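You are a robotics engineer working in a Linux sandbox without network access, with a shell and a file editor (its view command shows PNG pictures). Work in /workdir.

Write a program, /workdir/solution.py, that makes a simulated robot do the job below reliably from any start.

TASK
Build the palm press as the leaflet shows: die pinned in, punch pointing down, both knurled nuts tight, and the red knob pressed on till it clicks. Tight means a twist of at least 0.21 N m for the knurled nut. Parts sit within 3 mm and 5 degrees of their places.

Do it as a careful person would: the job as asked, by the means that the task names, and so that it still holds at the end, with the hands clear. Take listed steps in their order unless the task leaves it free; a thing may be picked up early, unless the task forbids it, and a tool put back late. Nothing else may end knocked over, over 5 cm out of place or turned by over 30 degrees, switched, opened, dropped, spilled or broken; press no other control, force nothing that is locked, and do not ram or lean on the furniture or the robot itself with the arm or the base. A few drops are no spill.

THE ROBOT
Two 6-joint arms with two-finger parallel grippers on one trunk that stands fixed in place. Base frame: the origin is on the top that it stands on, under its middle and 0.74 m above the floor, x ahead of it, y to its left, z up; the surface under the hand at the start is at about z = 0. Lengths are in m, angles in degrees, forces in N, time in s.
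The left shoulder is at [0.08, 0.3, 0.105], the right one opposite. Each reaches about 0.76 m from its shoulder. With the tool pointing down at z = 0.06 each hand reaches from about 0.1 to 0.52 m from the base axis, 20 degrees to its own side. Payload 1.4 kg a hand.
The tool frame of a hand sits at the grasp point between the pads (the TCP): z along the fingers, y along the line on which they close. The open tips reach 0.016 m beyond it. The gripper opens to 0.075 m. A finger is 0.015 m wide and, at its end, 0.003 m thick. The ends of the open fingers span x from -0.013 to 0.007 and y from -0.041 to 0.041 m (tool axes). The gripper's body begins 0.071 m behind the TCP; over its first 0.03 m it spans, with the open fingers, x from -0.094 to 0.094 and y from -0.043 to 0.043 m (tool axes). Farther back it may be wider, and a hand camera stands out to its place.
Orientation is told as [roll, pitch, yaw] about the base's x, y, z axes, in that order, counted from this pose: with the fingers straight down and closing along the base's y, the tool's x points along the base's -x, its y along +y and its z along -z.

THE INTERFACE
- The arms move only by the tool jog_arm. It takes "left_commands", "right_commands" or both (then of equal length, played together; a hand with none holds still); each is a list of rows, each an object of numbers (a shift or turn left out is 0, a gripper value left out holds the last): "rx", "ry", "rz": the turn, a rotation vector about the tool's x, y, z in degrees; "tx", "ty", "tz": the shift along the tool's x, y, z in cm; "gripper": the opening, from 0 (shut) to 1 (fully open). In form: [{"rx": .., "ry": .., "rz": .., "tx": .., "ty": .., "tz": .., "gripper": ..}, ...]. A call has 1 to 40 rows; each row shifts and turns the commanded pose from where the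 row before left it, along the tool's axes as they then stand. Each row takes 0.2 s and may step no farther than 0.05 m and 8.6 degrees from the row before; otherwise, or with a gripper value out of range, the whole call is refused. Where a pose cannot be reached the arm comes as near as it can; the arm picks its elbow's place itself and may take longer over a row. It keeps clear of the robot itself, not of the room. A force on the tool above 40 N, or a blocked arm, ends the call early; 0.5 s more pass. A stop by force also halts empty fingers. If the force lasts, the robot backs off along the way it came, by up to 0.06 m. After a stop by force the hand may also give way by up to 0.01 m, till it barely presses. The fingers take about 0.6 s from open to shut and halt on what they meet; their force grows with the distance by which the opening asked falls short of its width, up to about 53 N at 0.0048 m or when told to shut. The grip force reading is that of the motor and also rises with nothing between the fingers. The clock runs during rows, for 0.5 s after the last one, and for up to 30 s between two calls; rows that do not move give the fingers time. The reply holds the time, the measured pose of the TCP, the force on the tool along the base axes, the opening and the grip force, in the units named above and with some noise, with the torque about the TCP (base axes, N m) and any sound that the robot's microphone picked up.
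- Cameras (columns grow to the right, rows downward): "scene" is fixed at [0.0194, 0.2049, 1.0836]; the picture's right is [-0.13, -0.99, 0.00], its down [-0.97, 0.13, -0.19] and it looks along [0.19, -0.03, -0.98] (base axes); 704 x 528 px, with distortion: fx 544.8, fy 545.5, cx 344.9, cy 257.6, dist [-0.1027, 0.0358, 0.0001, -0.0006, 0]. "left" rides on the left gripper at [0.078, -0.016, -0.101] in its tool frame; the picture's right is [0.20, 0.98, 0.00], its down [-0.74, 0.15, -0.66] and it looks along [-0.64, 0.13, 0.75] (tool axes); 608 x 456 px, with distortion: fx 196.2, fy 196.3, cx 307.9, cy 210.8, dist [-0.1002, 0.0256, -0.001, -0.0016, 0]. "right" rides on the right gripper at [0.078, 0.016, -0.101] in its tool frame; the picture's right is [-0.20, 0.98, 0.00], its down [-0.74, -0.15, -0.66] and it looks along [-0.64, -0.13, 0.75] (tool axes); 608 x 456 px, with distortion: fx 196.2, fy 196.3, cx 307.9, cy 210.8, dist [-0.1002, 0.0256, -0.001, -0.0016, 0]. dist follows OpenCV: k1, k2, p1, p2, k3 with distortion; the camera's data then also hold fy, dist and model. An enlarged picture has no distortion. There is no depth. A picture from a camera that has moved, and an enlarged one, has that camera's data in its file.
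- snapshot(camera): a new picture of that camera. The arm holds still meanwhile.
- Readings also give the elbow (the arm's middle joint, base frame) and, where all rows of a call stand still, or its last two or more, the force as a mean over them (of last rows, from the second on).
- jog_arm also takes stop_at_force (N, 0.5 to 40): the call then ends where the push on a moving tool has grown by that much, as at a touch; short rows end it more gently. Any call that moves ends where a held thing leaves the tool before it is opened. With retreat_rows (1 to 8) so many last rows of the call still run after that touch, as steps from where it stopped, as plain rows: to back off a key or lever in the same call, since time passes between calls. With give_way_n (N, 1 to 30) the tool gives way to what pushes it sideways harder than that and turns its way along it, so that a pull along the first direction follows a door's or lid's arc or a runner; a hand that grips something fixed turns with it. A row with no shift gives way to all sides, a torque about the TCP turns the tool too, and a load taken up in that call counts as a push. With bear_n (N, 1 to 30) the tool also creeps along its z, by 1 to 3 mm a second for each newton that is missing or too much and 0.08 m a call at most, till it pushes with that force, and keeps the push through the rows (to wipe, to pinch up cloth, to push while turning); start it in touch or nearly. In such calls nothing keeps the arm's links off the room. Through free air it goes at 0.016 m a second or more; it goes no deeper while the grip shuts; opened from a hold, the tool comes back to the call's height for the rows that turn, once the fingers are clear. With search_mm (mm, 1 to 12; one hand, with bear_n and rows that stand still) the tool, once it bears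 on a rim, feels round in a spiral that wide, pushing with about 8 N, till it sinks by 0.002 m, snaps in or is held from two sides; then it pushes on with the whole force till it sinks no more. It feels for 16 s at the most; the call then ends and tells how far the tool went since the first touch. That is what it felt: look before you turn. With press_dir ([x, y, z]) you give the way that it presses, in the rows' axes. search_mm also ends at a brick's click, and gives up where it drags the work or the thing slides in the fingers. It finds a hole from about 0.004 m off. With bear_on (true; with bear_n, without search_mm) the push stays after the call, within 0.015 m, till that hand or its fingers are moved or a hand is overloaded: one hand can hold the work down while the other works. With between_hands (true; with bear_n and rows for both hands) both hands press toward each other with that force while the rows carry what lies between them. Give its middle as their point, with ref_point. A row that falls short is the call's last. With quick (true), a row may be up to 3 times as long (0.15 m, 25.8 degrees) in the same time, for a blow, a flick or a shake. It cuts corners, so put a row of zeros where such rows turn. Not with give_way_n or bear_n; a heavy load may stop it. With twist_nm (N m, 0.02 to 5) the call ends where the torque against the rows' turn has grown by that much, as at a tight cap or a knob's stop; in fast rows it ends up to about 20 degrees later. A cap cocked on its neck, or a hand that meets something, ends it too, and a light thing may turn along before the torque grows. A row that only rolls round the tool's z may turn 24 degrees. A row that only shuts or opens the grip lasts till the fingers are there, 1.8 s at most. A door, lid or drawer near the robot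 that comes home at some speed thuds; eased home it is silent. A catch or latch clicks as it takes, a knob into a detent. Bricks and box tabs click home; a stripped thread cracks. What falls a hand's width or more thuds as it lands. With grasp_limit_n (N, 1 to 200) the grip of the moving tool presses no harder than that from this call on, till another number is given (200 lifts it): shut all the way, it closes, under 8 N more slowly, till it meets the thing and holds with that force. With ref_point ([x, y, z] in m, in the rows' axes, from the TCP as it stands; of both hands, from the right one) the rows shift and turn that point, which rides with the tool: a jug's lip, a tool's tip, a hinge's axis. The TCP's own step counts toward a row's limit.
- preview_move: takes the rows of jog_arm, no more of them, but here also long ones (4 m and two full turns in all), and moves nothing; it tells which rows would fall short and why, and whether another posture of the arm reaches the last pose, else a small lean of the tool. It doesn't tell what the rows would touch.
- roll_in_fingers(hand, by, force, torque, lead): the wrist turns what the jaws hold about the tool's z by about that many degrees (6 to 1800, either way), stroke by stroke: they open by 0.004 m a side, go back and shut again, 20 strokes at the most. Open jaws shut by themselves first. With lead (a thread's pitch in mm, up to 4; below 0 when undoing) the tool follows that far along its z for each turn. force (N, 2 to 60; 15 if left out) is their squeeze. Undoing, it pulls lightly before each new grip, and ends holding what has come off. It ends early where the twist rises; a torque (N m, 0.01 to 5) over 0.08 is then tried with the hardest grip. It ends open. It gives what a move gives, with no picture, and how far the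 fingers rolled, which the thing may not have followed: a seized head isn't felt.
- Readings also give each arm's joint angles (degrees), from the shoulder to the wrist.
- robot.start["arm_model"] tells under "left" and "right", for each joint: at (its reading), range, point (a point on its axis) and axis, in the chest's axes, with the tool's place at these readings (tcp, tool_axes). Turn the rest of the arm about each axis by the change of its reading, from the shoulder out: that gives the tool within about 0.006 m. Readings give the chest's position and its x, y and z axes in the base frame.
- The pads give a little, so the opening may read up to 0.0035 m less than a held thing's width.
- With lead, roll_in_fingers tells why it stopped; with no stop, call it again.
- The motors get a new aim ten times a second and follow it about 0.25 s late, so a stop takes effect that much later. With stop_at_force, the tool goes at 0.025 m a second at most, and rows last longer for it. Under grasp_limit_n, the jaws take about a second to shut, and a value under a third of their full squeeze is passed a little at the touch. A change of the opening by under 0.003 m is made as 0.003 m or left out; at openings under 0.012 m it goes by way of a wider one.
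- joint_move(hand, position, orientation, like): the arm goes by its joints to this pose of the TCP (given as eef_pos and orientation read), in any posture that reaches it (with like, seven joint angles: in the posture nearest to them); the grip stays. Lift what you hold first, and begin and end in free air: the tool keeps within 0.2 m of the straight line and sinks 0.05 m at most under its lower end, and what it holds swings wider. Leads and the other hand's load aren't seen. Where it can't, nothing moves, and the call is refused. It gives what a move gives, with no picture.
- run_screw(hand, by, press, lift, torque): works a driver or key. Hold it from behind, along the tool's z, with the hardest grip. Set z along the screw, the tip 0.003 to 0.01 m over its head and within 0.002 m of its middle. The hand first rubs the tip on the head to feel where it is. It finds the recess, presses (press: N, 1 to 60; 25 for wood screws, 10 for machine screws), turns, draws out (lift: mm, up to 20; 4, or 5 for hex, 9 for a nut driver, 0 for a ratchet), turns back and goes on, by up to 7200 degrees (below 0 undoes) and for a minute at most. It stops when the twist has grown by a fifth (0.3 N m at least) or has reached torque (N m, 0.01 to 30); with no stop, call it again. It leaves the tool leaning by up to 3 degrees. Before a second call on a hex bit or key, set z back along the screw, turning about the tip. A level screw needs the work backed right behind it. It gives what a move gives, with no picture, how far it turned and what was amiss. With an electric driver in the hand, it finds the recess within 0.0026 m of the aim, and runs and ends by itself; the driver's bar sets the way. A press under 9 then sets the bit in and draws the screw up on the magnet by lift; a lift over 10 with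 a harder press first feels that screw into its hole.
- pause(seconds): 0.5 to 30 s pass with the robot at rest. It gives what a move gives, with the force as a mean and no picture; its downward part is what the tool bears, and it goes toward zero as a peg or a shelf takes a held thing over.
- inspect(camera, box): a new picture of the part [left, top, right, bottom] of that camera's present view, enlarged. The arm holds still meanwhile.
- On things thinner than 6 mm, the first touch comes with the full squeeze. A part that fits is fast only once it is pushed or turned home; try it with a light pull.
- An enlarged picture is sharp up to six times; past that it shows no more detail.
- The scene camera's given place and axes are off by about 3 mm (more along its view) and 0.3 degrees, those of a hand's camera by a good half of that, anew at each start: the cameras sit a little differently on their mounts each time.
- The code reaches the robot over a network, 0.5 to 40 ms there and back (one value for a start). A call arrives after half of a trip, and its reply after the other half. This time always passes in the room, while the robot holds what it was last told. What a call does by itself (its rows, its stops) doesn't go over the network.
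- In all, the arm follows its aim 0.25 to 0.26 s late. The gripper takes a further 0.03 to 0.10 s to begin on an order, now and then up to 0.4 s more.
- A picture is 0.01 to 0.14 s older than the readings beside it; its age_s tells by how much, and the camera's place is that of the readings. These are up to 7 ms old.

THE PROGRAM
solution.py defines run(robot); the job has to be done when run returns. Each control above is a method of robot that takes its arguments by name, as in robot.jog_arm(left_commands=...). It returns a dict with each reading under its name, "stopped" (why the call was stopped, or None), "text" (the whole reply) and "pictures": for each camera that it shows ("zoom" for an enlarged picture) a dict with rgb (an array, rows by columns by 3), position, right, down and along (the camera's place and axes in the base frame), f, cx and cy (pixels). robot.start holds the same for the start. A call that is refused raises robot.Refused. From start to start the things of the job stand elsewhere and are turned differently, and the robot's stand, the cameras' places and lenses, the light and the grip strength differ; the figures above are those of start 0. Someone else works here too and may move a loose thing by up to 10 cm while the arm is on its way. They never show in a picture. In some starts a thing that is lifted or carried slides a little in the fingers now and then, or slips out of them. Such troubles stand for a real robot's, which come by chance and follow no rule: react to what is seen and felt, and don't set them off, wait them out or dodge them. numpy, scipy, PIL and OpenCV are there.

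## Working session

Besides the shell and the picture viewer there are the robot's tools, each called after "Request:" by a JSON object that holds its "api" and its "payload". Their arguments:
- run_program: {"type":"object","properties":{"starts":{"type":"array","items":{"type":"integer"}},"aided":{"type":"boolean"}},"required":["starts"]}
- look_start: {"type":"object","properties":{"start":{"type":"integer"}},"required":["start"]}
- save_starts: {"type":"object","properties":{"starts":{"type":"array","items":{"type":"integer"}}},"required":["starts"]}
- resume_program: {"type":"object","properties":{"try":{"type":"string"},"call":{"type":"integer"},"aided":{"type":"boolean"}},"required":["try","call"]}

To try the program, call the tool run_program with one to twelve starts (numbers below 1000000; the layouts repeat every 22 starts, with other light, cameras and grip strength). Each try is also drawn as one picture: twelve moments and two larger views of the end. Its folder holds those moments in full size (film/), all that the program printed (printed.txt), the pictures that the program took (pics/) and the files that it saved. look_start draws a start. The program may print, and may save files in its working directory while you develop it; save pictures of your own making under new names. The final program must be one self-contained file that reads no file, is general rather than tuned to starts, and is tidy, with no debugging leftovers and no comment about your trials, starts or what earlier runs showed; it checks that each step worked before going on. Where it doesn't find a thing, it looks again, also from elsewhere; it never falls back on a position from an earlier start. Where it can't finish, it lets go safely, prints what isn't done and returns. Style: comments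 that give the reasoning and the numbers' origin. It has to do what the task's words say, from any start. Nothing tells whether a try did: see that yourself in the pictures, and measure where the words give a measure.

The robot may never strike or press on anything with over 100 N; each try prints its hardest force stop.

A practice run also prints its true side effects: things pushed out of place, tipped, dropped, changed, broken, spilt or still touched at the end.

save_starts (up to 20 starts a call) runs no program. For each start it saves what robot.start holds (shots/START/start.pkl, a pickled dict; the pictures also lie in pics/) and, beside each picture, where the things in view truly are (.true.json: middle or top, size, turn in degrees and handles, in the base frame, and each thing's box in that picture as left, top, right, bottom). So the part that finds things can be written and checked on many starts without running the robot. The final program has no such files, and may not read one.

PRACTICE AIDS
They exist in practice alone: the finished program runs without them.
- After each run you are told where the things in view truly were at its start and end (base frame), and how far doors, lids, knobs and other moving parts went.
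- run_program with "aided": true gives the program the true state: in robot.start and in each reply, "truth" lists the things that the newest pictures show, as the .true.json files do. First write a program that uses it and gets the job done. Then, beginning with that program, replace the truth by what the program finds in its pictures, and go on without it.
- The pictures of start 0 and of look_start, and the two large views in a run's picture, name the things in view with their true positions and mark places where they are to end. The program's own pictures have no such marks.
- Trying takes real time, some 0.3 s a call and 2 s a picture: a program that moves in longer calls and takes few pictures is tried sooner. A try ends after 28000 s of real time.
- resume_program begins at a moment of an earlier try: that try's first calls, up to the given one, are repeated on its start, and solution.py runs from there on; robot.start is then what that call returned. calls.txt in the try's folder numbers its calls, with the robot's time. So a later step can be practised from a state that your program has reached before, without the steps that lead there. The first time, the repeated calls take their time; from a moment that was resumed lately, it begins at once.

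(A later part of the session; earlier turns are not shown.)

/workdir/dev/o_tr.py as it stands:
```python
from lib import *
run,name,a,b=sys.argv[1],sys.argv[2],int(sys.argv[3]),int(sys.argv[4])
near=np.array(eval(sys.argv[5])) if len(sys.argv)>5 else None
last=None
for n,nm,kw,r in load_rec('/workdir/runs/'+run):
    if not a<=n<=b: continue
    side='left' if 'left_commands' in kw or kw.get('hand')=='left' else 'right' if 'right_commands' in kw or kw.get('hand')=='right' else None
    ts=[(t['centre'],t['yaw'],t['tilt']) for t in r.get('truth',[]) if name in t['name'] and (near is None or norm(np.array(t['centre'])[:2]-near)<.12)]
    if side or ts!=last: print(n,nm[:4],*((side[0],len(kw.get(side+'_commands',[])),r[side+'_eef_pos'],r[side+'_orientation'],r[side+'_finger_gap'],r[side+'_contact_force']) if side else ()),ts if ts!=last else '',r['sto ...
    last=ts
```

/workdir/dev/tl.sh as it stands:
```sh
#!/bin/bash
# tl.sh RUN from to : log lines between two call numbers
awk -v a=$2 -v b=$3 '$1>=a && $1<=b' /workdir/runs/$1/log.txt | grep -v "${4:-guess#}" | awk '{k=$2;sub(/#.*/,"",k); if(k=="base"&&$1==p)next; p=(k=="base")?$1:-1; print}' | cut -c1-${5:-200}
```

```bash
cd /workdir/dev; ./tl.sh 036_start113 402 800 "lower\|base#\|guess#\|start off" 230; python3 o_tr.py 036_start113 "ram plate" 400 800
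```

```text
402 after#148 spring ag=0.69 off=[-0.17  1.43 -0.27 -0.03  0.79  0.  ] shown=0.72
402 state  x=(6,)
402 =====plan ram plate merit=767.92 at=[540.65 282.3   18.78] lean=0 how=('left', 0, 20, -59, 20, -90, 0) release=0.00
404 lying#149 ram plate merit=67.2mm ag=88.3mm moved=[28.89 -6.01  0.37 -0.    0.03 -0.29] at=[569.55 276.29  19.15]
404 TROUBLE  why=the ram plate is not where it was seen
414 lookout  side=left q=[  -3.  -27.  106.   84.   90. -102.] gain=36 of=37 lack=[]
414 =====plan ram plate merit=0.00 at=[585.97 330.79  19.46] lean=180 how=None release=0.00
414 =====relay ram plate merit=665.78 at=[585.97 330.79  19.46] lean=180 how=('left', 2, 54, 8, -36, 98, 90) release=0.00
416 lying#156 ram plate merit=0.69 ag=0.83 moved=[-1.74 -3.1   2.29  0.23  0.49  0.38] at=[584.07 327.77  21.75]
418 lying#158 ram plate merit=0.68 ag=0.88 moved=[ 0.01 -0.78  0.22  0.15 -0.14  0.07] at=[584.12 327.03  21.96]
424 shut  gap=17.7mm force=47.50 aim=[ 0.49 -0.23  0.16 -0.03  0.19 -0.04] pulled=[ 0.11  0.    0.2   0.08 -0.08 -0.02]
425 held#159 ram plate ag=0.90 moved=[ 0.2  -0.09  0.5   0.16 -0.23  0.24] grip=[10.5  -0.08 21.12]
441 lookout  side=left q=[ 8. 11. 67. 84. 90. 49.] gain=52 of=52 lack=[]
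441 =====plan ram plate merit=0.00 at=[319.03 400.68  16.47] lean=90 how=None release=0.00
441 =====relay ram plate merit=807.87 at=[319.03 400.68  16.47] lean=90 how=('left', 1, 10, 8, 10, 8, 90) release=0.00
443 lying#166 ram plate merit=0.80 ag=0.77 moved=[ 1.35  1.18  1.84  1.72 -0.18  0.09] at=[320.41 401.87  17.76]
445 lying#168 ram plate merit=0.76 ag=0.76 moved=[ 0.64 -0.72  0.01  1.02  0.16 -0.1 ] at=[321.01 401.16  17.43]
452 shut  gap=38.1mm force=57.10 aim=[ 0.4   0.63  0.39  0.09 -0.15 -0.01] pulled=[-1.71 -1.08 -0.61 -0.04  0.2   0.1 ]
453 held#169 ram plate ag=0.79 moved=[-0.11 -0.03 -0.42 -2.49 -0.35 -0.1 ] grip=[-1.3  -0.02  6.69]
470 lookout  side=left q=[15. 11. 71. 84. 90. 53.] gain=49 of=52 lack=[]
470 =====plan ram plate merit=299.85 at=[319.78 391.11  16.17] lean=90 how=('left', 3, -37, 98, 53, 0, 0) release=0.00
472 lying#175 ram plate merit=0.71 ag=0.66 moved=[ 1.79 -0.4   1.41  0.19  0.14  0.44] at=[321.42 390.69  17.65]
472 TROUBLE  why=from close by it is a ram plate that leans 91 degrees
476 =====plan ram plate merit=0.00 at=[319.54 398.17  16.53] lean=91 how=None release=0.00
476 =====relay ram plate merit=800.73 at=[319.54 398.17  16.53] lean=91 how=('left', 1, 10, 8, 10, 8, 90) release=0.00
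478 lying#177 ram plate merit=0.78 ag=0.79 moved=[ 1.32  1.57  0.99 -0.09 -0.43 -0.29] at=[320.76 399.73  17.56]
480 lying#179 ram plate merit=0.76 ag=0.75 moved=[-0.1   0.36 -0.18 -0.07 -0.15  0.09] at=[320.69 400.09  17.41]
484 shut  gap=37.8mm force=57.20 aim=[ 0.27 -0.1  -0.05  0.13  0.03 -0.07] pulled=[ 0.21  0.29 -0.5  -0.18 -0.14  0.06]
485 held#180 ram plate ag=0.81 moved=[-0.08  0.89  0.94  3.47  0.52  0.17] grip=[0.35 0.94 6.69]
507 lookout  side=left q=[19.  9. 72. 84. 90. 54.] gain=50 of=52 lack=[]
507 =====plan ram plate merit=30.17 at=[320.06 390.76  16.18] lean=89 how=('left', 3, -37, 98, 52, 0, 0) release=0.00
507 =====relay ram plate merit=828.83 at=[320.06 390.76  16.18] lean=89 how=('left', 1, 10, 8, 10, 38, 90) release=0.00
509 lying#192 ram plate merit=0.72 ag=0.75 moved=[ 2.05  0.57  1.37 -0.01 -0.17  0.37] at=[321.98 391.31  17.55]
509 TROUBLE  why=from close by it is a ram plate that leans 90 degrees
513 =====plan ram plate merit=0.00 at=[321.27 399.42  16.5 ] lean=90 how=None release=0.00
513 =====relay ram plate merit=771.32 at=[321.27 399.42  16.5 ] lean=90 how=('left', 1, 30, 8, 30, 8, 90) release=0.00
515 lying#194 ram plate merit=0.74 ag=0.75 moved=[ 0.53 -0.13  0.79  0.14 -0.57 -0.08] at=[321.77 399.3   17.27]
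517 lying#196 ram plate merit=0.66 ag=0.76 moved=[ 0.39 -0.16 -0.17  0.03 -0.01 -0.  ] at=[322.17 399.14  17.08]
522 shut  gap=37.8mm force=56.80 aim=[ 0.26  0.29 -0.29 -0.04 -0.28  0.06] pulled=[ 0.   0.1  0.1 -0.  -0.   0. ]
523 held#197 ram plate ag=0.82 moved=[ 0.27  0.03  0.49  0.03  0.05 -0.11] grip=[-0.24 -0.01  7.88]
545 lookout  side=left q=[20.  9. 72. 84. 90. 44.] gain=48 of=50 lack=['ram plate']
552 lookout  side=right q=[66. 10. 71. 84. 90. 96.] gain=25 of=27 lack=[]
552 =====plan ram plate merit=29.53 at=[317.76 395.51  15.81] lean=90 how=('left', 3, -37, 99, 53, 0, 0) release=0.00
552 =====relay ram plate merit=791.97 at=[317.76 395.51  15.81] lean=90 how=('left', 1, 30, 9, 30, 39, 90) release=0.00
555 lying#218 ram plate merit=0.61 ag=0.73 moved=[ 5.35 -3.14  1.1   0.09 -0.32 -0.36] at=[323.23 392.39  16.92]
555 TROUBLE  why=from close by it is a ram plate that leans 90 degrees
559 =====plan ram plate merit=0.00 at=[320.84 400.12  16.75] lean=90 how=None release=0.00
559 =====relay ram plate merit=719.98 at=[320.84 400.12  16.75] lean=90 how=('left', 2, 0, 99, 0, 99, 90) release=0.00
561 lying#220 ram plate merit=0.66 ag=0.84 moved=[-1.78  1.04  1.43  0.79  0.2   0.41] at=[319.19 401.19  17.91]
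563 lying#222 ram plate merit=0.63 ag=0.85 moved=[ 0.7  -0.51 -0.02  0.08  0.15 -0.1 ] at=[319.86 400.67  17.86]
567 shut  gap=17.7mm force=46.30 aim=[-0.1  -0.55 -0.4  -0.04 -0.04 -0.14] pulled=[-0.09 -0.5  -2.21  0.02 -0.09  0.3 ]
568 held#223 ram plate ag=0.88 moved=[ 0.32 -0.66  0.37 -0.07  0.21  0.15] grip=[12.64 -0.26  6.07]
584 lookout  side=left q=[ 17. -23. 106.  84.  90.  -1.] gain=52 of=52 lack=[]
584 =====plan ram plate merit=0.00 at=[319.39 400.36  15.74] lean=90 how=None release=0.00
584 =====relay ram plate merit=745.67 at=[319.39 400.36  15.74] lean=90 how=('left', 2, 0, 98, 0, 98, 90) release=0.00
586 lying#230 ram plate merit=0.65 ag=0.83 moved=[0.41 0.05 2.31 0.75 0.12 0.4 ] at=[319.93 400.44  17.81]
588 lying#232 ram plate merit=0.62 ag=0.83 moved=[ 0.16  0.26  0.07  0.05  0.07 -0.06] at=[320.07 400.7   17.86]
592 shut  gap=17.7mm force=45.60 aim=[ 0.62 -0.38  0.03 -0.17  0.13 -0.35] pulled=[-0.39 -0.39 -1.71  0.02 -0.1  -0.  ]
593 held#233 ram plate ag=0.85 moved=[ 0.47 -1.75  0.36 -0.01  0.12  0.23] grip=[13.95 -0.3   7.06]
611 lookout  side=left q=[ 19. -24. 107.  84.  90.   6.] gain=50 of=52 lack=[]
611 =====plan ram plate merit=0.00 at=[319.48 400.33  15.9 ] lean=90 how=None release=0.00
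611 =====relay ram plate merit=745.95 at=[319.48 400.33  15.9 ] lean=90 how=('left', 2, 0, 98, 0, 98, 90) release=0.00
613 lying#240 ram plate merit=0.68 ag=0.82 moved=[0.12 0.32 1.9  0.59 0.21 0.45] at=[319.75 400.68  17.59]
615 lying#242 ram plate merit=0.63 ag=0.83 moved=[ 0.54 -1.26  0.19  0.09  0.14 -0.23] at=[320.21 399.41  17.75]
621 shut  gap=17.7mm force=45.30 aim=[-0.46 -0.4  -0.75 -0.07  0.1  -0.11] pulled=[ 0.39 -0.1   0.08  0.12 -0.08 -0.  ]
622 held#243 ram plate ag=0.88 moved=[ 0.26 -0.29  0.74  0.03 -0.16  0.32] grip=[12.83 -0.32  7.68]
639 lookout  side=left q=[ 2. 11. 69. 84. 90. 46.] gain=52 of=52 lack=[]
639 =====plan ram plate merit=27.87 at=[319.72 390.77  16.33] lean=89 how=('left', 3, -37, 98, 52, 0, 0) release=0.00
639 =====relay ram plate merit=756.60 at=[319.72 390.77  16.33] lean=89 how=('left', 2, 0, -82, 1, -52, 90) release=0.00
641 lying#250 ram plate merit=0.62 ag=0.74 moved=[ 1.12  3.01  1.94 -0.23 -0.28  0.29] at=[320.74 393.77  18.18]
641 TROUBLE  why=from close by it is a ram plate that leans 90 degrees
645 =====plan ram plate merit=14.27 at=[319.9  401.62  17.93] lean=90 how=('left', 3, 47, 98, -43, 180, 0) release=0.00
645 =====relay ram plate merit=746.14 at=[319.9  401.62  17.93] lean=90 how=('left', 2, 0, 98, 0, 98, 90) release=0.00
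647 lying#252 ram plate merit=0.69 ag=0.82 moved=[-0.08 -1.19  0.56  0.72  0.08  0.27] at=[319.9  400.44  18.25]
649 lying#254 ram plate merit=0.64 ag=0.84 moved=[ 0.5  -1.31 -0.3   0.14  0.17 -0.28] at=[320.31 399.12  17.9 ]
653 shut  gap=17.7mm force=40.20 aim=[-0.56 -0.08 -0.31 -0.06  0.23 -0.14] pulled=[ 0.01  0.01 -1.7   0.02 -0.1  -0.  ]
654 held#255 ram plate ag=0.88 moved=[ 0.01  1.26  0.22  0.03 -0.15  0.38] grip=[11.72 -0.3   6.85]
677 lookout  side=left q=[13.  7. 73. 84. 90. 51.] gain=52 of=52 lack=[]
677 =====plan ram plate merit=14.61 at=[317.22 399.49  16.58] lean=90 how=('left', 3, 47, 97, -43, 180, 0) release=0.00
677 =====relay ram plate merit=746.60 at=[317.22 399.49  16.58] lean=90 how=('left', 2, 0, 97, 0, 97, 90) release=0.00
679 lying#267 ram plate merit=0.66 ag=0.80 moved=[1.7  0.73 1.66 0.52 0.14 0.5 ] at=[319.09 400.25  18.05]
681 lying#269 ram plate merit=0.63 ag=0.82 moved=[ 0.85 -1.21 -0.05  0.12  0.18 -0.25] at=[319.86 399.03  17.96]
685 shut  gap=17.7mm force=46.10 aim=[ 0.13 -0.42 -0.2   0.29  0.06  0.08] pulled=[-0.37 -0.27 -2.14 -0.27  0.35 -0.09]
686 held#270 ram plate ag=0.86 moved=[ 0.16  0.13  0.11  0.04 -0.32  0.09] grip=[12.21 -0.21  6.63]
708 lookout  side=left q=[20.  9. 71. 84. 90. 50.] gain=51 of=52 lack=[]
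708 =====plan ram plate merit=570.03 at=[318.79 409.33  15.67] lean=47 how=('left', 3, 0, 97, 47, 0, 0) release=0.00
710 lying#282 ram plate merit=0.58 ag=0.24 moved=[ 1.35 -8.79  1.65  3.04 -0.3   0.63] at=[319.92 399.81  18.02]
710 TROUBLE  why=the ram plate is not where it was seen
724 lookout  side=left q=[ 6. 11. 67. 84. 90. 51.] gain=49 of=49 lack=['ram plate']
728 lookout  side=left q=[-18.   9.  71.  84.  90.  43.] gain=18 of=18 lack=['ram plate']
728 =====plan ram plate merit=0.00 at=[319.24 399.81  16.33] lean=90 how=None release=0.00
728 =====relay ram plate merit=746.42 at=[319.24 399.81  16.33] lean=90 how=('left', 2, 0, 97, 0, 97, 90) release=0.00
730 lying#304 ram plate merit=0.67 ag=0.82 moved=[ 1.06  0.91  2.12  0.61 -0.08  0.02] at=[320.31 400.72  18.25]
732 lying#306 ram plate merit=0.65 ag=0.84 moved=[ 0.63 -1.02 -0.25  0.15  0.06 -0.19] at=[320.88 399.7   17.95]
743 shut  gap=17.7mm force=41.30 aim=[ 1.44  1.2   1.    0.17 -0.24  0.01] pulled=[-0.79 -0.89 -0.58 -0.13  0.18  0.01]
744 held#307 ram plate ag=0.86 moved=[ 0.27 -0.5   0.18 -0.37  0.19 -0.07] grip=[13.77 -0.18  9.2 ]
765 lookout  side=left q=[ 14. -25. 107.  84.  90.   4.] gain=50 of=52 lack=['ram plate']
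770 lookout  side=left q=[ -6. -26. 107.  84.  90. -53.] gain=21 of=21 lack=['ram plate']
776 lookout  side=left q=[ 54. -25. 107.  84.  90.  44.] gain=8 of=8 lack=['ram plate']
776 =====plan ram plate merit=415.27 at=[319.44 400.92  15.83] lean=90 how=('left', 3, 40, 97, -50, 180, 0) release=0.00
778 lying#330 ram plate merit=0.46 ag=0.81 moved=[-1.58  1.49  2.52  1.12  0.1   0.23] at=[317.94 402.42  17.98]
780 lying#332 ram plate merit=0.36 ag=0.77 moved=[ 0.52 -0.05  0.28  0.08  0.12  0.17] at=[318.51 402.39  18.22]
784 shut  gap=19.2mm force=58.50 aim=[ 0.4   0.07  0.85 -0.09 -0.17 -0.03] pulled=[-0.47  1.1  -1.76  0.01  0.38 -0.07]
785 held#333 ram plate ag=0.76 moved=[-0.21  1.34 -0.17 -0.46 -0.4   0.47] grip=[-17.1   -0.13  23.27]
786 seating  merit=505.52 release=0.00
790 held#334 ram plate ag=0.92 moved=[ 0.01  0.05  0.42 -0.11 -0.06  0.02] grip=[-16.79  -0.23  23.  ]
797 held#337 ram plate ag=0.88 moved=[-0.09 -0.    0.03  0.03  0.15  0.01] grip=[-16.79  -0.22  22.96]
400 insp [([0.547, 0.281, 0.019], 122.0, 0)] 
403 jog_ l 26 [0.5428, 0.2903, 0.0776] [0.9, -20.4, -55.7] 0.0462 [-2.5, -0.8, 0.4] [([0.586, 0.33, 0.019], 99.0, 180)] 
405 join l 0 [0.5427, 0.2902, 0.0781] [1.0, -20.4, -55.7] 0.0462 [-0.9, -0.4, -0.3]  
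406 jog_ l 2 [0.5427, 0.2901, 0.0781] [0.9, -20.4, -55.7] 0.0462 [0.0, -0.1, -0.2]  
407 jog_ l 3 [0.5459, 0.2889, 0.088] [1.2, -20.5, -55.9] 0.0462 [-5.2, 0.3, -0.4]  
408 join l 0 [0.5462, 0.2889, 0.087] [1.2, -20.6, -55.9] 0.0462 [-3.2, 0.0, -1.2]  
409 jog_ l 18 [0.2711, 0.3527, 0.2238] [17.4, 3.4, -98.2] 0.075 [2.0, -0.3, 1.8]  
415 jog_ l 21 [0.5804, 0.3306, 0.0832] [-4.2, -53.8, 13.9] 0.0339 [-4.7, -0.3, 0.4]  
417 jog_ l 4 [0.5811, 0.33, 0.0652] [-4.4, -54.3, 15.0] 0.0339 [0.0, 0.8, 1.5]  
419 jog_ l 6 [0.5771, 0.3254, 0.0442] [-4.3, -54.2, 14.8] 0.0339 [-0.1, 0.6, 2.4]  
420 jog_ l 3 [0.5776, 0.3277, 0.0421] [-4.2, -54.2, 14.9] 0.0339 [-1.0, 0.2, 1.9]  
421 jog_ l 3 [0.5785, 0.3264, 0.0419] [-4.0, -54.5, 14.7] 0.0339 [-1.1, -0.4, 1.5]  
422 jog_ l 3 [0.5783, 0.3258, 0.0426] [-4.1, -54.1, 14.6] 0.0339 [-0.3, 0.5, -0.5]  
423 jog_ l 3 [0.5784, 0.3255, 0.0427] [-4.1, -54.2, 14.6] 0.0231 [-1.3, -0.2, -0.4]  
424 jog_ l 5 [0.5784, 0.3258, 0.0428] [-4.0, -54.2, 14.5] 0.0177 [-1.6, -0.7, -0.3] [([0.586, 0.329, 0.019], 99.0, 180)] 
426 jog_ l 10 [0.575, 0.3265, 0.0774] [-3.4, -52.5, 14.1] 0.0177 [0.8, 0.8, -4.0] [([0.582, 0.329, 0.052], 99.0, 178)] 
427 jog_ l 26 [0.3187, 0.4209, 0.0688] [3.6, 36.5, 102.9] 0.0177 [2.2, 2.8, -0.7] [([0.323, 0.398, 0.061], -172.0, 89)] 
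428 jog_ l 9 [0.3197, 0.425, 0.0297] [2.7, 36.0, 102.5] 0.0177 [0.3, -0.3, 0.6] [([0.325, 0.401, 0.022], -172.0, 89)] 
429 jog_ l 4 [0.32, 0.4242, 0.0274] [2.6, 35.7, 102.1] 0.0177 [0.4, 0.6, 0.5] [([0.324, 0.401, 0.02], -172.0, 90)] 
430 jog_ l 4 [0.3195, 0.425, 0.0252] [2.5, 35.7, 102.1] 0.0177 [0.7, -0.4, 0.0] [([0.324, 0.401, 0.017], -172.0, 90)] 
431 jog_ l 4 [0.3182, 0.4234, 0.0239] [3.2, 35.7, 102.8] 0.0177 [1.0, 1.9, 1.2] [([0.323, 0.4, 0.016], -171.0, 90)] 
432 jog_ l 4 [0.3188, 0.425, 0.0237] [3.2, 35.9, 102.6] 0.0177 [-2.8, -4.4, 0.7] [([0.324, 0.401, 0.016], -172.0, 90)] 
433 jog_ l 1 [0.3194, 0.4244, 0.0245] [3.1, 36.0, 102.6] 0.0177 [-1.1, -2.5, -2.7] [([0.324, 0.401, 0.016], -172.0, 89)] 
434 jog_ l 3 [0.3205, 0.4261, 0.0242] [2.7, 35.7, 102.3] 0.0243 [-0.9, -1.0, 0.9] [([0.324, 0.401, 0.016], -172.0, 90)] 
435 jog_ l 6 [0.3229, 0.4279, 0.0528] [2.0, 35.4, 101.8] 0.0243 [0.7, 0.0, -2.2]  
436 jog_ l 17 [0.3967, 0.2188, 0.2379] [-14.0, -11.8, 42.6] 0.075 [0.1, 1.4, -2.8]  
442 jog_ l 15 [0.3239, 0.4041, 0.0674] [1.0, -10.5, 11.5] 0.0519 [3.3, 0.6, 1.0]  
444 jog_ l 5 [0.3237, 0.4038, 0.0433] [2.3, -11.2, 11.0] 0.0519 [0.1, 0.0, 1.5]  
446 jog_ l 6 [0.3242, 0.4023, 0.0233] [2.9, -10.7, 11.3] 0.0519 [-1.5, 1.0, 1.9]  
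447 jog_ l 3 [0.3224, 0.4025, 0.0202] [3.8, -10.5, 10.8] 0.0519 [-0.3, 1.1, 1.1]  
448 jog_ l 3 [0.322, 0.403, 0.0207] [3.5, -10.5, 10.9] 0.0519 [0.2, 0.0, -1.6]  
449 jog_ l 3 [0.3254, 0.403, 0.0223] [3.6, -11.0, 10.7] 0.0519 [-0.7, 0.1, -2.6]  
450 jog_ l 3 [0.3239, 0.4031, 0.0218] [3.4, -10.9, 11.0] 0.0519 [3.2, 1.7, 0.0]  
451 jog_ l 3 [0.3221, 0.4024, 0.0212] [3.4, -10.7, 11.2] 0.0411 [3.3, 1.1, 0.3]  
452 jog_ l 5 [0.3222, 0.402, 0.0212] [3.4, -10.7, 11.1] 0.0381 [3.6, 2.3, 0.0]  
454 jog_ l 10 [0.3224, 0.4017, 0.0644] [3.3, -10.5, 11.1] 0.0381 [-0.1, 0.6, -4.6] [([0.325, 0.401, 0.059], -171.0, 91)] 
455 jog_ l 5 [0.322, 0.4019, 0.0663] [2.9, -10.2, 11.0] 0.0381 [-3.5, -1.4, -2.6] [([0.324, 0.4, 0.061], -172.0, 90)] 
456 jog_ l 9 [0.3219, 0.401, 0.0314] [3.0, -10.6, 11.2] 0.0381 [-0.8, 0.1, -0.3] [([0.324, 0.4, 0.026], -172.0, 90)] 
457 jog_ l 3 [0.321, 0.4006, 0.0273] [2.6, -9.9, 11.2] 0.0381 [-2.2, -1.0, -1.3] [([0.323, 0.399, 0.022], -172.0, 90)] 
458 jog_ l 4 [0.3216, 0.4027, 0.0253] [3.1, -10.0, 11.2] 0.0381 [0.4, 0.6, 0.4] [([0.324, 0.4, 0.02], -172.0, 90)] 
459 jog_ l 4 [0.3225, 0.4009, 0.0236] [3.1, -10.2, 11.0] 0.0381 [-0.6, 0.9, 0.7] [([0.324, 0.4, 0.018], -172.0, 90)] 
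460 jog_ l 4 [0.3219, 0.4019, 0.0213] [3.0, -10.1, 11.2] 0.0381 [0.0, 0.1, 1.6] [([0.324, 0.4, 0.016], -172.0, 90)] 
< truncated lines 150-194 >
...0.9, -30.4, 12.4] 0.0378 [-0.8, 2.4, -0.3] [([0.322, 0.4, 0.017], -171.0, 90)] 
530 jog_ l 3 [0.3234, 0.4037, 0.0242] [-0.9, -31.4, 12.3] 0.0378 [0.5, -0.2, 1.8] [([0.323, 0.401, 0.016], -171.0, 90)] 
531 jog_ l 1 [0.3238, 0.4033, 0.0245] [-0.9, -31.4, 12.3] 0.0378 [-1.6, -0.1, -1.7]  
532 jog_ l 3 [0.3222, 0.403, 0.0242] [-1.1, -31.1, 12.4] 0.0447 [2.6, -0.2, -1.0]  
533 jog_ l 7 [0.3182, 0.4007, 0.0624] [-1.3, -30.3, 12.5] 0.0447 [-0.5, -0.4, -2.5]  
534 jog_ l 17 [0.3517, 0.1596, 0.2259] [-10.8, -9.9, 24.9] 0.0747 [-3.5, 2.1, -4.0]  
546 jog_ l 16 [0.2922, 0.4084, 0.3036] [0.5, -34.1, 25.1] 0.0747 [1.5, -0.5, 0.2]  
547 jog_ r 26 [0.1685, 0.0464, 0.2348] [14.9, 2.1, -29.9] 0.075 [-1.3, -4.1, -4.1]  
553 jog_ r 26 [0.2941, -0.4105, 0.3062] [-0.6, -35.1, -25.0] 0.075 [1.1, 1.1, 1.9]  
554 jog_ l 14 [0.3159, 0.3973, 0.0682] [-0.4, -30.0, 12.8] 0.0516 [3.2, 1.4, 1.6]  
556 join l 0 [0.3154, 0.398, 0.068] [-0.4, -29.9, 12.9] 0.0516 [0.9, -0.3, 0.0]  
557 jog_ l 2 [0.3155, 0.398, 0.068] [-0.4, -29.9, 12.9] 0.0516 [0.2, 0.7, 0.7]  
558 jog_ l 3 [0.3132, 0.3967, 0.0718] [-0.5, -29.2, 13.0] 0.0516 [-0.1, 1.2, -2.1]  
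559 join l 0 [0.3132, 0.397, 0.0718] [-0.5, -29.2, 13.0] 0.0516 [0.3, 0.3, -0.5]  
560 jog_ l 21 [0.3237, 0.4175, 0.0649] [-0.2, -0.4, 102.3] 0.0336 [1.6, 0.3, 1.0]  
562 jog_ l 4 [0.3225, 0.4204, 0.0454] [-0.4, -1.9, 102.4] 0.0336 [-0.1, -0.5, 2.4]  
564 jog_ l 6 [0.3211, 0.4186, 0.025] [0.2, -1.9, 102.3] 0.0336 [-0.2, 0.2, 0.9]  
565 jog_ l 3 [0.3221, 0.4184, 0.0225] [-0.1, -1.9, 102.2] 0.0336 [-0.9, 1.2, 1.8]  
566 jog_ l 3 [0.3217, 0.4179, 0.0203] [-0.1, -1.9, 102.5] 0.0228 [-0.7, -0.2, 0.9]  
567 jog_ l 5 [0.322, 0.4179, 0.0203] [-0.2, -1.9, 102.5] 0.0177 [-0.9, 0.2, 1.1] [([0.322, 0.401, 0.016], -171.0, 90)] 
569 jog_ l 10 [0.3214, 0.4173, 0.0627] [0.5, -1.8, 102.4] 0.0177 [-0.1, 0.9, -4.9] [([0.322, 0.401, 0.058], -171.0, 90)] 
570 jog_ l 5 [0.3224, 0.4178, 0.0633] [-0.1, -1.2, 101.5] 0.0177 [-1.2, -1.1, -2.0] [([0.323, 0.4, 0.059], -172.0, 89)] 
571 jog_ l 8 [0.3221, 0.4182, 0.0291] [-0.4, -0.9, 101.9] 0.0177 [-0.3, -0.8, 0.0] [([0.323, 0.4, 0.025], -171.0, 89)] 
572 jog_ l 3 [0.3217, 0.4172, 0.0263] [0.1, -0.8, 101.8] 0.0177 [0.5, -0.7, 0.4] [([0.322, 0.399, 0.022], -171.0, 89)] 
573 jog_ l 4 [0.3221, 0.4184, 0.0234] [0.0, -0.8, 102.0] 0.0177 [0.4, 0.3, 0.1] [([0.323, 0.4, 0.019], -171.0, 89)] 
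574 jog_ l 4 [0.3222, 0.4176, 0.0202] [0.1, -0.8, 101.7] 0.0177 [-1.2, -0.3, 0.9] [([0.323, 0.4, 0.016], -171.0, 89)] 
575 jog_ l 4 [0.3226, 0.4185, 0.0201] [0.0, -0.8, 101.9] 0.0177 [0.5, 1.0, 3.2]  
576 jog_ l 1 [0.3223, 0.4165, 0.0207] [0.2, -0.7, 101.6] 0.0177 [1.4, 1.0, -2.9]  
577 jog_ l 3 [0.323, 0.4176, 0.0205] [0.0, -0.9, 101.8] 0.0246 [-1.2, 0.7, 0.0] [([0.323, 0.4, 0.016], -171.0, 90)] 
578 jog_ l 7 [0.3232, 0.4175, 0.0584] [0.4, -0.8, 101.8] 0.0246 [0.3, -0.1, -2.8]  
579 jog_ l 22 [0.214, 0.2543, 0.193] [0.1, -13.0, -18.1] 0.075 [1.1, 0.8, -2.3]  
585 jog_ l 22 [0.3215, 0.4166, 0.0657] [0.1, -1.1, 101.1] 0.0342 [-0.9, -0.6, 2.1]  
587 jog_ l 4 [0.3221, 0.4195, 0.0423] [-0.2, -1.5, 102.5] 0.0342 [2.6, 0.3, 1.9]  
589 jog_ l 5 [0.3224, 0.419, 0.0254] [-0.1, -1.9, 102.1] 0.0342 [0.2, 0.4, 2.2]  
590 jog_ l 3 [0.3231, 0.4186, 0.0229] [0.0, -1.7, 101.6] 0.0342 [-0.5, 0.5, 2.3]  
591 jog_ l 3 [0.3224, 0.4182, 0.0213] [-0.1, -1.7, 101.6] 0.0231 [0.9, 1.6, 1.6]  
592 jog_ l 5 [0.3227, 0.4182, 0.0212] [-0.1, -1.7, 101.6] 0.0177 [0.8, 0.9, 2.3]  
594 jog_ l 10 [0.3228, 0.4185, 0.0643] [0.2, -1.7, 101.5] 0.0177 [0.7, 0.0, -4.0] [([0.324, 0.401, 0.058], -171.0, 90)] 
595 jog_ l 5 [0.3222, 0.4209, 0.0656] [0.0, -1.0, 101.4] 0.0177 [-2.3, -2.9, -2.9] [([0.323, 0.402, 0.06], -172.0, 89)] 
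596 jog_ l 9 [0.3233, 0.4199, 0.0305] [-0.3, -0.4, 101.3] 0.0177 [0.0, -1.0, 0.7] [([0.324, 0.401, 0.026], -172.0, 89)] 
597 jog_ l 3 [0.3233, 0.419, 0.0291] [0.0, -0.5, 101.1] 0.0177 [-0.3, 0.9, 0.0] [([0.323, 0.401, 0.024], -172.0, 89)] 
598 jog_ l 4 [0.3201, 0.4191, 0.024] [0.2, -0.6, 101.6] 0.0177 [0.5, 0.4, -0.4] [([0.321, 0.399, 0.019], -172.0, 89)] 
599 jog_ l 4 [0.3222, 0.4185, 0.0225] [0.0, -0.6, 101.3] 0.0177 [-0.7, 0.1, 0.8] [([0.322, 0.4, 0.017], -172.0, 89)] 
600 jog_ l 4 [0.3224, 0.4198, 0.0208] [0.0, -0.4, 101.4] 0.0177 [0.2, -0.8, 1.4] [([0.323, 0.4, 0.016], -172.0, 89)] 
601 jog_ l 4 [0.3225, 0.4196, 0.0206] [0.0, -0.4, 101.4] 0.0177 [-0.3, 0.2, 4.8]  
602 jog_ l 1 [0.3222, 0.4189, 0.0215] [0.0, -0.3, 101.4] 0.0177 [0.4, -0.3, -3.9]  
603 jog_ l 3 [0.3221, 0.4196, 0.0211] [0.0, -0.5, 101.4] 0.0243 [0.8, 0.6, 0.5] [([0.323, 0.4, 0.016], -172.0, 90)] 
604 jog_ l 7 [0.3207, 0.4184, 0.0596] [0.2, -0.4, 101.5] 0.0243 [0.2, 1.0, -2.3]  
605 jog_ l 21 [0.2094, 0.2419, 0.1971] [-2.1, -13.9, -12.3] 0.075 [2.0, 1.7, -0.9]  
612 jog_ l 21 [0.3226, 0.419, 0.0672] [-0.4, -1.5, 101.0] 0.0345 [-0.2, -0.6, 2.2]  
614 jog_ l 5 [0.323, 0.4177, 0.0413] [-0.1, -1.4, 101.6] 0.0345 [-0.2, -0.1, 2.9]  
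616 jog_ l 5 [0.3223, 0.4167, 0.0252] [0.4, -1.4, 101.5] 0.0345 [-1.3, 0.3, 2.4]  
617 jog_ l 3 [0.3219, 0.4175, 0.0217] [0.3, -2.0, 101.4] 0.0345 [-0.9, 0.9, 2.2]  
618 jog_ l 3 [0.3211, 0.4176, 0.0215] [0.5, -1.8, 101.6] 0.0345 [-3.3, -1.2, 0.1]  
619 jog_ l 3 [0.3223, 0.4173, 0.022] [0.2, -1.7, 101.4] 0.0345 [0.0, -0.3, -0.8]  
620 jog_ l 3 [0.3226, 0.4168, 0.0221] [0.2, -1.8, 101.3] 0.0234 [-0.8, 0.5, -0.9]  
621 jog_ l 5 [0.3227, 0.4172, 0.0221] [0.1, -1.8, 101.4] 0.0177 [-0.5, 0.1, -0.2]  
623 jog_ l 10 [0.3224, 0.4177, 0.0639] [0.5, -1.6, 101.5] 0.0177 [1.1, -0.5, -4.3] [([0.324, 0.4, 0.057], -172.0, 90)] 
624 jog_ l 5 [0.3221, 0.4195, 0.0654] [0.5, -1.4, 101.2] 0.0177 [-2.6, -3.0, -2.1] [([0.323, 0.402, 0.059], -172.0, 90)] 
625 jog_ l 9 [0.3225, 0.4188, 0.0305] [-0.1, -0.6, 100.9] 0.0177 [-0.1, -1.4, 0.3] [([0.323, 0.4, 0.025], -172.0, 89)] 
626 jog_ l 4 [0.323, 0.4183, 0.0267] [0.3, -0.5, 100.8] 0.0177 [0.8, 0.2, 1.2] [([0.323, 0.4, 0.022], -172.0, 89)] 
627 jog_ l 4 [0.323, 0.4174, 0.0251] [0.7, -0.4, 101.1] 0.0177 [-0.7, 0.6, 0.1] [([0.323, 0.4, 0.02], -172.0, 89)] 
628 jog_ l 4 [0.3222, 0.4188, 0.022] [0.4, -0.6, 101.2] 0.0177 [2.4, 1.5, 0.2] [([0.323, 0.4, 0.016], -172.0, 89)] 
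629 jog_ l 4 [0.3231, 0.4179, 0.0214] [0.3, -0.6, 100.8] 0.0177 [1.3, 1.0, 3.7]  
630 jog_ l 1 [0.3227, 0.4173, 0.0216] [0.4, -0.5, 100.8] 0.0177 [-2.6, -2.6, -1.7]  
631 jog_ l 3 [0.3228, 0.4182, 0.022] [0.3, -0.6, 100.8] 0.0243 [-0.7, -0.7, 0.8] [([0.323, 0.4, 0.016], -172.0, 90)] 
632 jog_ l 7 [0.3232, 0.4181, 0.0592] [0.6, -0.5, 100.9] 0.0243 [1.1, -0.3, -3.2]  
633 jog_ l 15 [0.399, 0.2578, 0.2246] [-11.6, -10.9, 45.1] 0.075 [-3.3, 0.7, -2.7]  
640 jog_ l 22 [0.3234, 0.3797, 0.0678] [0.2, 0.6, -79.0] 0.0336 [4.9, -0.9, 1.0]  
642 join l 0 [0.3232, 0.3792, 0.0675] [0.1, 0.6, -79.0] 0.0336 [-0.1, -0.9, -0.3]  
643 jog_ l 2 [0.3233, 0.3793, 0.0675] [0.1, 0.6, -79.0] 0.0336 [0.2, -0.2, -0.6]  
644 jog_ l 3 [0.3229, 0.3788, 0.0737] [-0.2, 0.6, -79.1] 0.0336 [-0.8, 0.4, -2.1]  
645 join l 0 [0.3233, 0.3789, 0.0734] [-0.1, 0.6, -79.1] 0.0336 [-0.1, 0.4, 0.8]  
646 jog_ l 30 [0.3212, 0.4203, 0.0683] [0.0, -1.1, 101.0] 0.0336 [-2.2, -2.0, -0.9]  
648 jog_ l 5 [0.3233, 0.4197, 0.045] [-0.4, -1.4, 101.4] 0.0336 [0.3, 0.7, 1.9]  
650 jog_ l 6 [0.3236, 0.4164, 0.0256] [0.2, -2.1, 101.4] 0.0336 [-0.1, 0.1, 1.6]  
651 jog_ l 3 [0.3224, 0.4173, 0.0226] [0.3, -1.9, 101.0] 0.0336 [0.2, -0.3, 2.6]  
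652 jog_ l 3 [0.3226, 0.4171, 0.0212] [0.2, -1.9, 101.0] 0.0228 [0.2, -0.2, 1.2]  
653 jog_ l 5 [0.3224, 0.4173, 0.0209] [0.2, -1.9, 101.0] 0.0177 [-1.3, -1.4, 1.2]  
655 jog_ l 10 [0.3236, 0.4178, 0.0627] [0.6, -1.8, 101.0] 0.0177 [0.9, -0.2, -4.9] [([0.325, 0.401, 0.057], -172.0, 90)] 
656 jog_ l 5 [0.3226, 0.4177, 0.0661] [0.2, -1.2, 100.8] 0.0177 [-0.4, -1.3, -3.6] [([0.324, 0.402, 0.06], -172.0, 89)] 
657 jog_ l 9 [0.3236, 0.4186, 0.0296] [-0.3, -0.9, 100.8] 0.0177 [-0.3, -0.9, 0.2] [([0.324, 0.401, 0.025], -172.0, 89)] 
658 jog_ l 3 [0.3229, 0.4163, 0.0272] [0.6, -0.7, 100.9] 0.0177 [-3.4, -1.3, -1.8] [([0.323, 0.401, 0.022], -172.0, 89)] 
659 jog_ l 4 [0.3232, 0.4183, 0.0256] [0.2, -0.8, 101.0] 0.0177 [-0.3, -0.9, 0.1] [([0.324, 0.401, 0.021], -172.0, 89)] 
660 jog_ l 4 [0.3216, 0.4167, 0.0215] [0.4, -0.7, 100.7] 0.0177 [0.0, 0.2, 0.8] [([0.322, 0.4, 0.017], -172.0, 89)] 
661 jog_ l 4 [0.3226, 0.4167, 0.0206] [0.2, -0.8, 100.6] 0.0177 [-0.9, -0.5, 1.8] [([0.322, 0.4, 0.016], -172.0, 89)] 
662 jog_ l 4 [0.3222, 0.4179, 0.0206] [0.2, -0.8, 100.8] 0.0177 [-2.2, -1.7, 3.6]  
663 jog_ l 1 [0.3221, 0.4176, 0.0212] [0.1, -0.7, 100.8] 0.0177 [3.2, 0.8, -1.3]  
664 jog_ l 3 [0.3217, 0.4177, 0.0209] [0.3, -0.8, 100.8] 0.0246 [-1.7, -0.9, -0.7] [([0.322, 0.4, 0.016], -172.0, 90)] 
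665 jog_ l 7 [0.3219, 0.418, 0.0579] [0.3, -0.8, 100.8] 0.0246 [1.1, -1.0, -1.6]  
666 jog_ l 16 [0.3688, 0.1962, 0.2288] [-13.0, -10.0, 40.3] 0.075 [-0.8, 0.9, -3.8]  
678 jog_ l 16 [0.3197, 0.4182, 0.0659] [0.2, -0.8, 100.5] 0.0336 [1.8, 1.1, 1.3]  
680 jog_ l 4 [0.3229, 0.4183, 0.0457] [-0.6, -1.4, 101.3] 0.0336 [-0.6, 0.7, 2.4]  
682 jog_ l 6 [0.3223, 0.418, 0.0247] [-0.1, -1.6, 101.0] 0.0336 [-0.6, 0.3, 2.0]  
683 jog_ l 3 [0.3227, 0.4169, 0.0228] [0.0, -2.0, 101.0] 0.0336 [-1.2, 1.0, 2.5]  
684 jog_ l 3 [0.3221, 0.4166, 0.0207] [0.5, -1.8, 100.9] 0.0228 [-0.9, 0.3, 1.0]  
685 jog_ l 5 [0.3223, 0.4166, 0.0206] [0.4, -1.8, 100.9] 0.0177 [0.0, 0.4, 2.3]  
687 jog_ l 10 [0.3235, 0.418, 0.0628] [0.8, -1.9, 101.0] 0.0177 [-0.2, 0.4, -4.6] [([0.324, 0.402, 0.057], -172.0, 90)] 
688 jog_ l 5 [0.3219, 0.4188, 0.0644] [0.7, -0.9, 100.3] 0.0177 [-2.8, -2.3, -3.1] [([0.323, 0.402, 0.059], -173.0, 89)] 
689 jog_ l 9 [0.3221, 0.418, 0.0298] [0.5, -1.0, 100.3] 0.0177 [-0.2, 0.6, 0.6] [([0.322, 0.401, 0.025], -173.0, 89)] 
690 jog_ l 4 [0.323, 0.4175, 0.0267] [0.2, -0.6, 100.7] 0.0177 [-0.8, -0.2, -0.4] [([0.323, 0.4, 0.022], -173.0, 89)] 
691 jog_ l 4 [0.3224, 0.4169, 0.0221] [0.9, -0.5, 100.4] 0.0177 [-0.9, -0.7, -0.4] [([0.322, 0.4, 0.018], -173.0, 89)] 
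692 jog_ l 4 [0.3224, 0.4181, 0.0209] [0.7, -0.6, 100.6] 0.0177 [0.1, 0.8, 1.6] [([0.323, 0.4, 0.016], -173.0, 89)] 
693 jog_ l 4 [0.3234, 0.418, 0.0205] [0.3, -0.6, 100.6] 0.0177 [2.3, 2.8, 4.8] [([0.324, 0.401, 0.016], -173.0, 89)] 
694 jog_ l 1 [0.3232, 0.4183, 0.021] [0.3, -0.6, 100.6] 0.0177 [2.8, 0.4, -0.2]  
695 jog_ l 3 [0.3229, 0.4183, 0.0207] [0.4, -0.7, 100.6] 0.0243 [-1.0, 0.9, -0.2] [([0.324, 0.4, 0.016], -173.0, 90)] 
696 jog_ l 7 [0.3225, 0.4184, 0.0581] [0.8, -0.5, 100.7] 0.0243 [0.7, 0.3, -2.0]  
697 jog_ l 18 [0.3601, 0.1529, 0.2262] [-12.1, -9.6, 30.9] 0.075 [-2.3, 1.7, -3.6]  
709 jog_ l 18 [0.3184, 0.4473, 0.0957] [0.2, -1.1, 99.6] 0.0333 [1.9, 0.6, 0.6]  
711 jog_ l 16 [0.4007, 0.2331, 0.2385] [-14.4, -11.2, 47.5] 0.075 [-2.8, 1.4, -5.1]  
725 jog_ l 10 [0.3815, 0.3714, 0.2236] [-10.4, -11.4, 61.1] 0.075 [3.6, 0.6, 3.0]  
729 jog_ l 12 [0.3236, 0.418, 0.067] [0.0, -0.7, 100.4] 0.0339 [3.1, 0.9, 1.3]  
731 jog_ l 4 [0.3248, 0.4196, 0.0467] [-0.7, -1.8, 101.0] 0.0339 [-0.1, -0.6, 2.4]  
733 jog_ l 6 [0.3223, 0.4165, 0.0234] [-0.1, -1.7, 100.6] 0.0339 [-1.1, 0.6, 1.9]  
734 jog_ l 3 [0.321, 0.4165, 0.0199] [0.6, -1.4, 100.7] 0.0339 [-2.3, -1.5, 0.5]  
735 jog_ l 3 [0.3226, 0.4178, 0.0216] [0.3, -1.8, 100.5] 0.0339 [-0.7, -0.5, -1.8]  
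736 jog_ l 3 [0.3246, 0.4184, 0.0227] [0.0, -1.8, 100.6] 0.0339 [-1.2, -0.6, -2.4]  
737 jog_ l 3 [0.3238, 0.4191, 0.0237] [-0.2, -1.9, 100.7] 0.0339 [3.9, 2.1, 0.6]  
738 jog_ l 3 [0.3217, 0.4167, 0.0216] [0.3, -1.7, 100.5] 0.0339 [0.1, 0.4, 0.3]  
739 jog_ l 3 [0.3223, 0.4183, 0.022] [0.1, -1.7, 100.7] 0.0339 [-2.4, -1.9, -0.4]  
740 jog_ l 3 [0.3252, 0.4189, 0.0241] [-0.3, -1.9, 100.6] 0.0339 [-3.6, -1.2, -1.0]  
741 jog_ l 3 [0.3251, 0.4192, 0.024] [-0.3, -1.9, 100.6] 0.0339 [-0.1, 0.3, 1.4]  
742 jog_ l 3 [0.3243, 0.4185, 0.0235] [-0.1, -1.8, 100.6] 0.0231 [0.8, 0.0, 0.9]  
743 jog_ l 5 [0.3243, 0.4183, 0.0234] [-0.1, -1.8, 100.6] 0.0177 [0.7, 0.7, 1.6]  
745 jog_ l 10 [0.3243, 0.4192, 0.0656] [0.3, -1.6, 100.7] 0.0177 [0.8, -0.9, -4.4] [([0.325, 0.401, 0.058], -173.0, 90)] 
746 jog_ l 5 [0.3237, 0.4204, 0.0678] [-0.6, -1.5, 100.6] 0.0177 [2.8, 0.0, -1.7] [([0.324, 0.402, 0.06], -173.0, 89)] 
747 jog_ l 9 [0.3236, 0.4202, 0.0342] [-0.4, -1.2, 100.8] 0.0177 [-0.3, -1.2, 0.4] [([0.324, 0.401, 0.027], -173.0, 89)] 
748 jog_ l 3 [0.3221, 0.4192, 0.03] [0.1, -0.9, 100.8] 0.0177 [0.2, -1.6, 0.0] [([0.323, 0.4, 0.023], -173.0, 89)] 
749 jog_ l 4 [0.3221, 0.4192, 0.0269] [0.1, -0.9, 100.8] 0.0177 [0.2, -0.2, 0.7] [([0.323, 0.4, 0.02], -173.0, 89)] 
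750 jog_ l 4 [0.3212, 0.4183, 0.0237] [0.1, -0.9, 100.9] 0.0177 [1.3, 0.6, 1.1] [([0.322, 0.399, 0.016], -173.0, 89)] 
751 jog_ l 4 [0.3223, 0.4189, 0.0233] [-0.2, -1.0, 100.8] 0.0177 [0.8, -0.5, 2.4] [([0.323, 0.4, 0.016], -173.0, 89)] 
752 jog_ l 1 [0.3219, 0.419, 0.0237] [-0.1, -0.9, 100.8] 0.0177 [0.8, -0.5, -0.8]  
753 jog_ l 3 [0.322, 0.419, 0.0235] [-0.1, -1.1, 100.8] 0.0246 [1.0, 1.1, 0.7] [([0.323, 0.4, 0.016], -173.0, 90)] 
754 jog_ l 7 [0.3226, 0.4185, 0.0609] [0.1, -1.0, 100.8] 0.0246 [-0.1, 0.3, -2.5]  
755 jog_ l 20 [0.2127, 0.2588, 0.1943] [-1.2, -13.9, -9.7] 0.0747 [0.5, 0.3, -0.6]  
766 jog_ l 10 [0.2281, 0.3539, 0.2026] [12.5, -8.9, -47.5] 0.0747 [1.3, -2.9, 0.3]  
771 jog_ l 14 [0.1357, 0.1431, 0.1983] [-10.2, -9.6, -8.8] 0.0747 [1.2, 0.5, 0.5]  
777 jog_ l 21 [0.3323, 0.3514, 0.0663] [-3.5, -40.1, 102.0] 0.0333 [0.2, -1.6, 1.6]  
779 jog_ l 5 [0.3288, 0.367, 0.0424] [-3.5, -41.7, 102.6] 0.0333 [-1.1, -1.2, 1.4]  
781 jog_ l 6 [0.3286, 0.3758, 0.0262] [-3.6, -41.6, 102.6] 0.0333 [-0.8, -1.1, 2.1]  
782 jog_ l 3 [0.3294, 0.3777, 0.0243] [-3.7, -41.5, 102.6] 0.0333 [0.3, -1.8, 2.2] [([0.323, 0.4, 0.016], -172.0, 90)] 
783 jog_ l 3 [0.3291, 0.3784, 0.0225] [-3.4, -41.5, 102.4] 0.0222 [1.1, -2.8, 1.9] [([0.322, 0.401, 0.016], -172.0, 90)] 
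784 jog_ l 5 [0.3289, 0.3788, 0.0225] [-3.2, -41.6, 102.2] 0.0192 [-0.1, -0.5, 2.4]  
786 jog_ l 10 [0.3263, 0.3801, 0.0624] [-2.1, -41.6, 101.6] 0.0192 [0.8, -0.9, -4.2] [([0.321, 0.403, 0.055], -172.0, 90)] 
787 jog_ l 40 [0.3008, 0.0039, 0.2307] [27.9, 29.1, -140.5] 0.0192 [0.2, 6.3, -6.3] [([0.305, -0.008, 0.199], -68.0, 26)] 
788 jog_ l 9 [0.2876, -0.0554, 0.2069] [8.0, 51.0, -171.9] 0.0192 [-0.7, 0.6, -0.4] [([0.297, -0.057, 0.171], -90.0, 2)] 
789 jog_ l 3 [0.2885, -0.052, 0.1968] [5.1, 50.7, -173.8] 0.0192 [-0.2, 2.2, -0.7] [([0.296, -0.054, 0.162], -90.0, 2)] 
793 jog_ l 8 [0.2891, -0.0229, 0.1949] [5.0, 50.6, -174.4] 0.0192 [-0.8, -4.5, -0.3] [([0.296, -0.025, 0.16], -90.0, 2)] 
794 jog_ l 3 [0.2893, -0.0203, 0.1963] [5.7, 49.9, -173.8] 0.0192 [-0.6, -4.8, -0.5] [([0.296, -0.023, 0.161], -90.0, 1)] 
795 jog_ l 5 [0.288, -0.0197, 0.1909] [5.5, 50.3, -173.8] 0.0192 [-0.4, 1.8, -0.1] [([0.296, -0.021, 0.156], -90.0, 1)] 
796 jog_ l 4 [0.2896, -0.0202, 0.1883] [5.2, 50.4, -174.0] 0.0192 [-0.3, 1.2, -1.6] [([0.297, -0.022, 0.154], -90.0, 1)] 
799 jog_ l 3 [0.2897, -0.0202, 0.1877] [5.0, 50.4, -174.1] 0.0192 [0.2, 1.0, -1.4] [([0.297, -0.022, 0.153], -90.0, 1)] 
800 jog_ l 3 [0.2898, -0.0199, 0.1874] [5.0, 50.4, -174.1] 0.0192 [-1.4, -2.1, -0.1]  
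```

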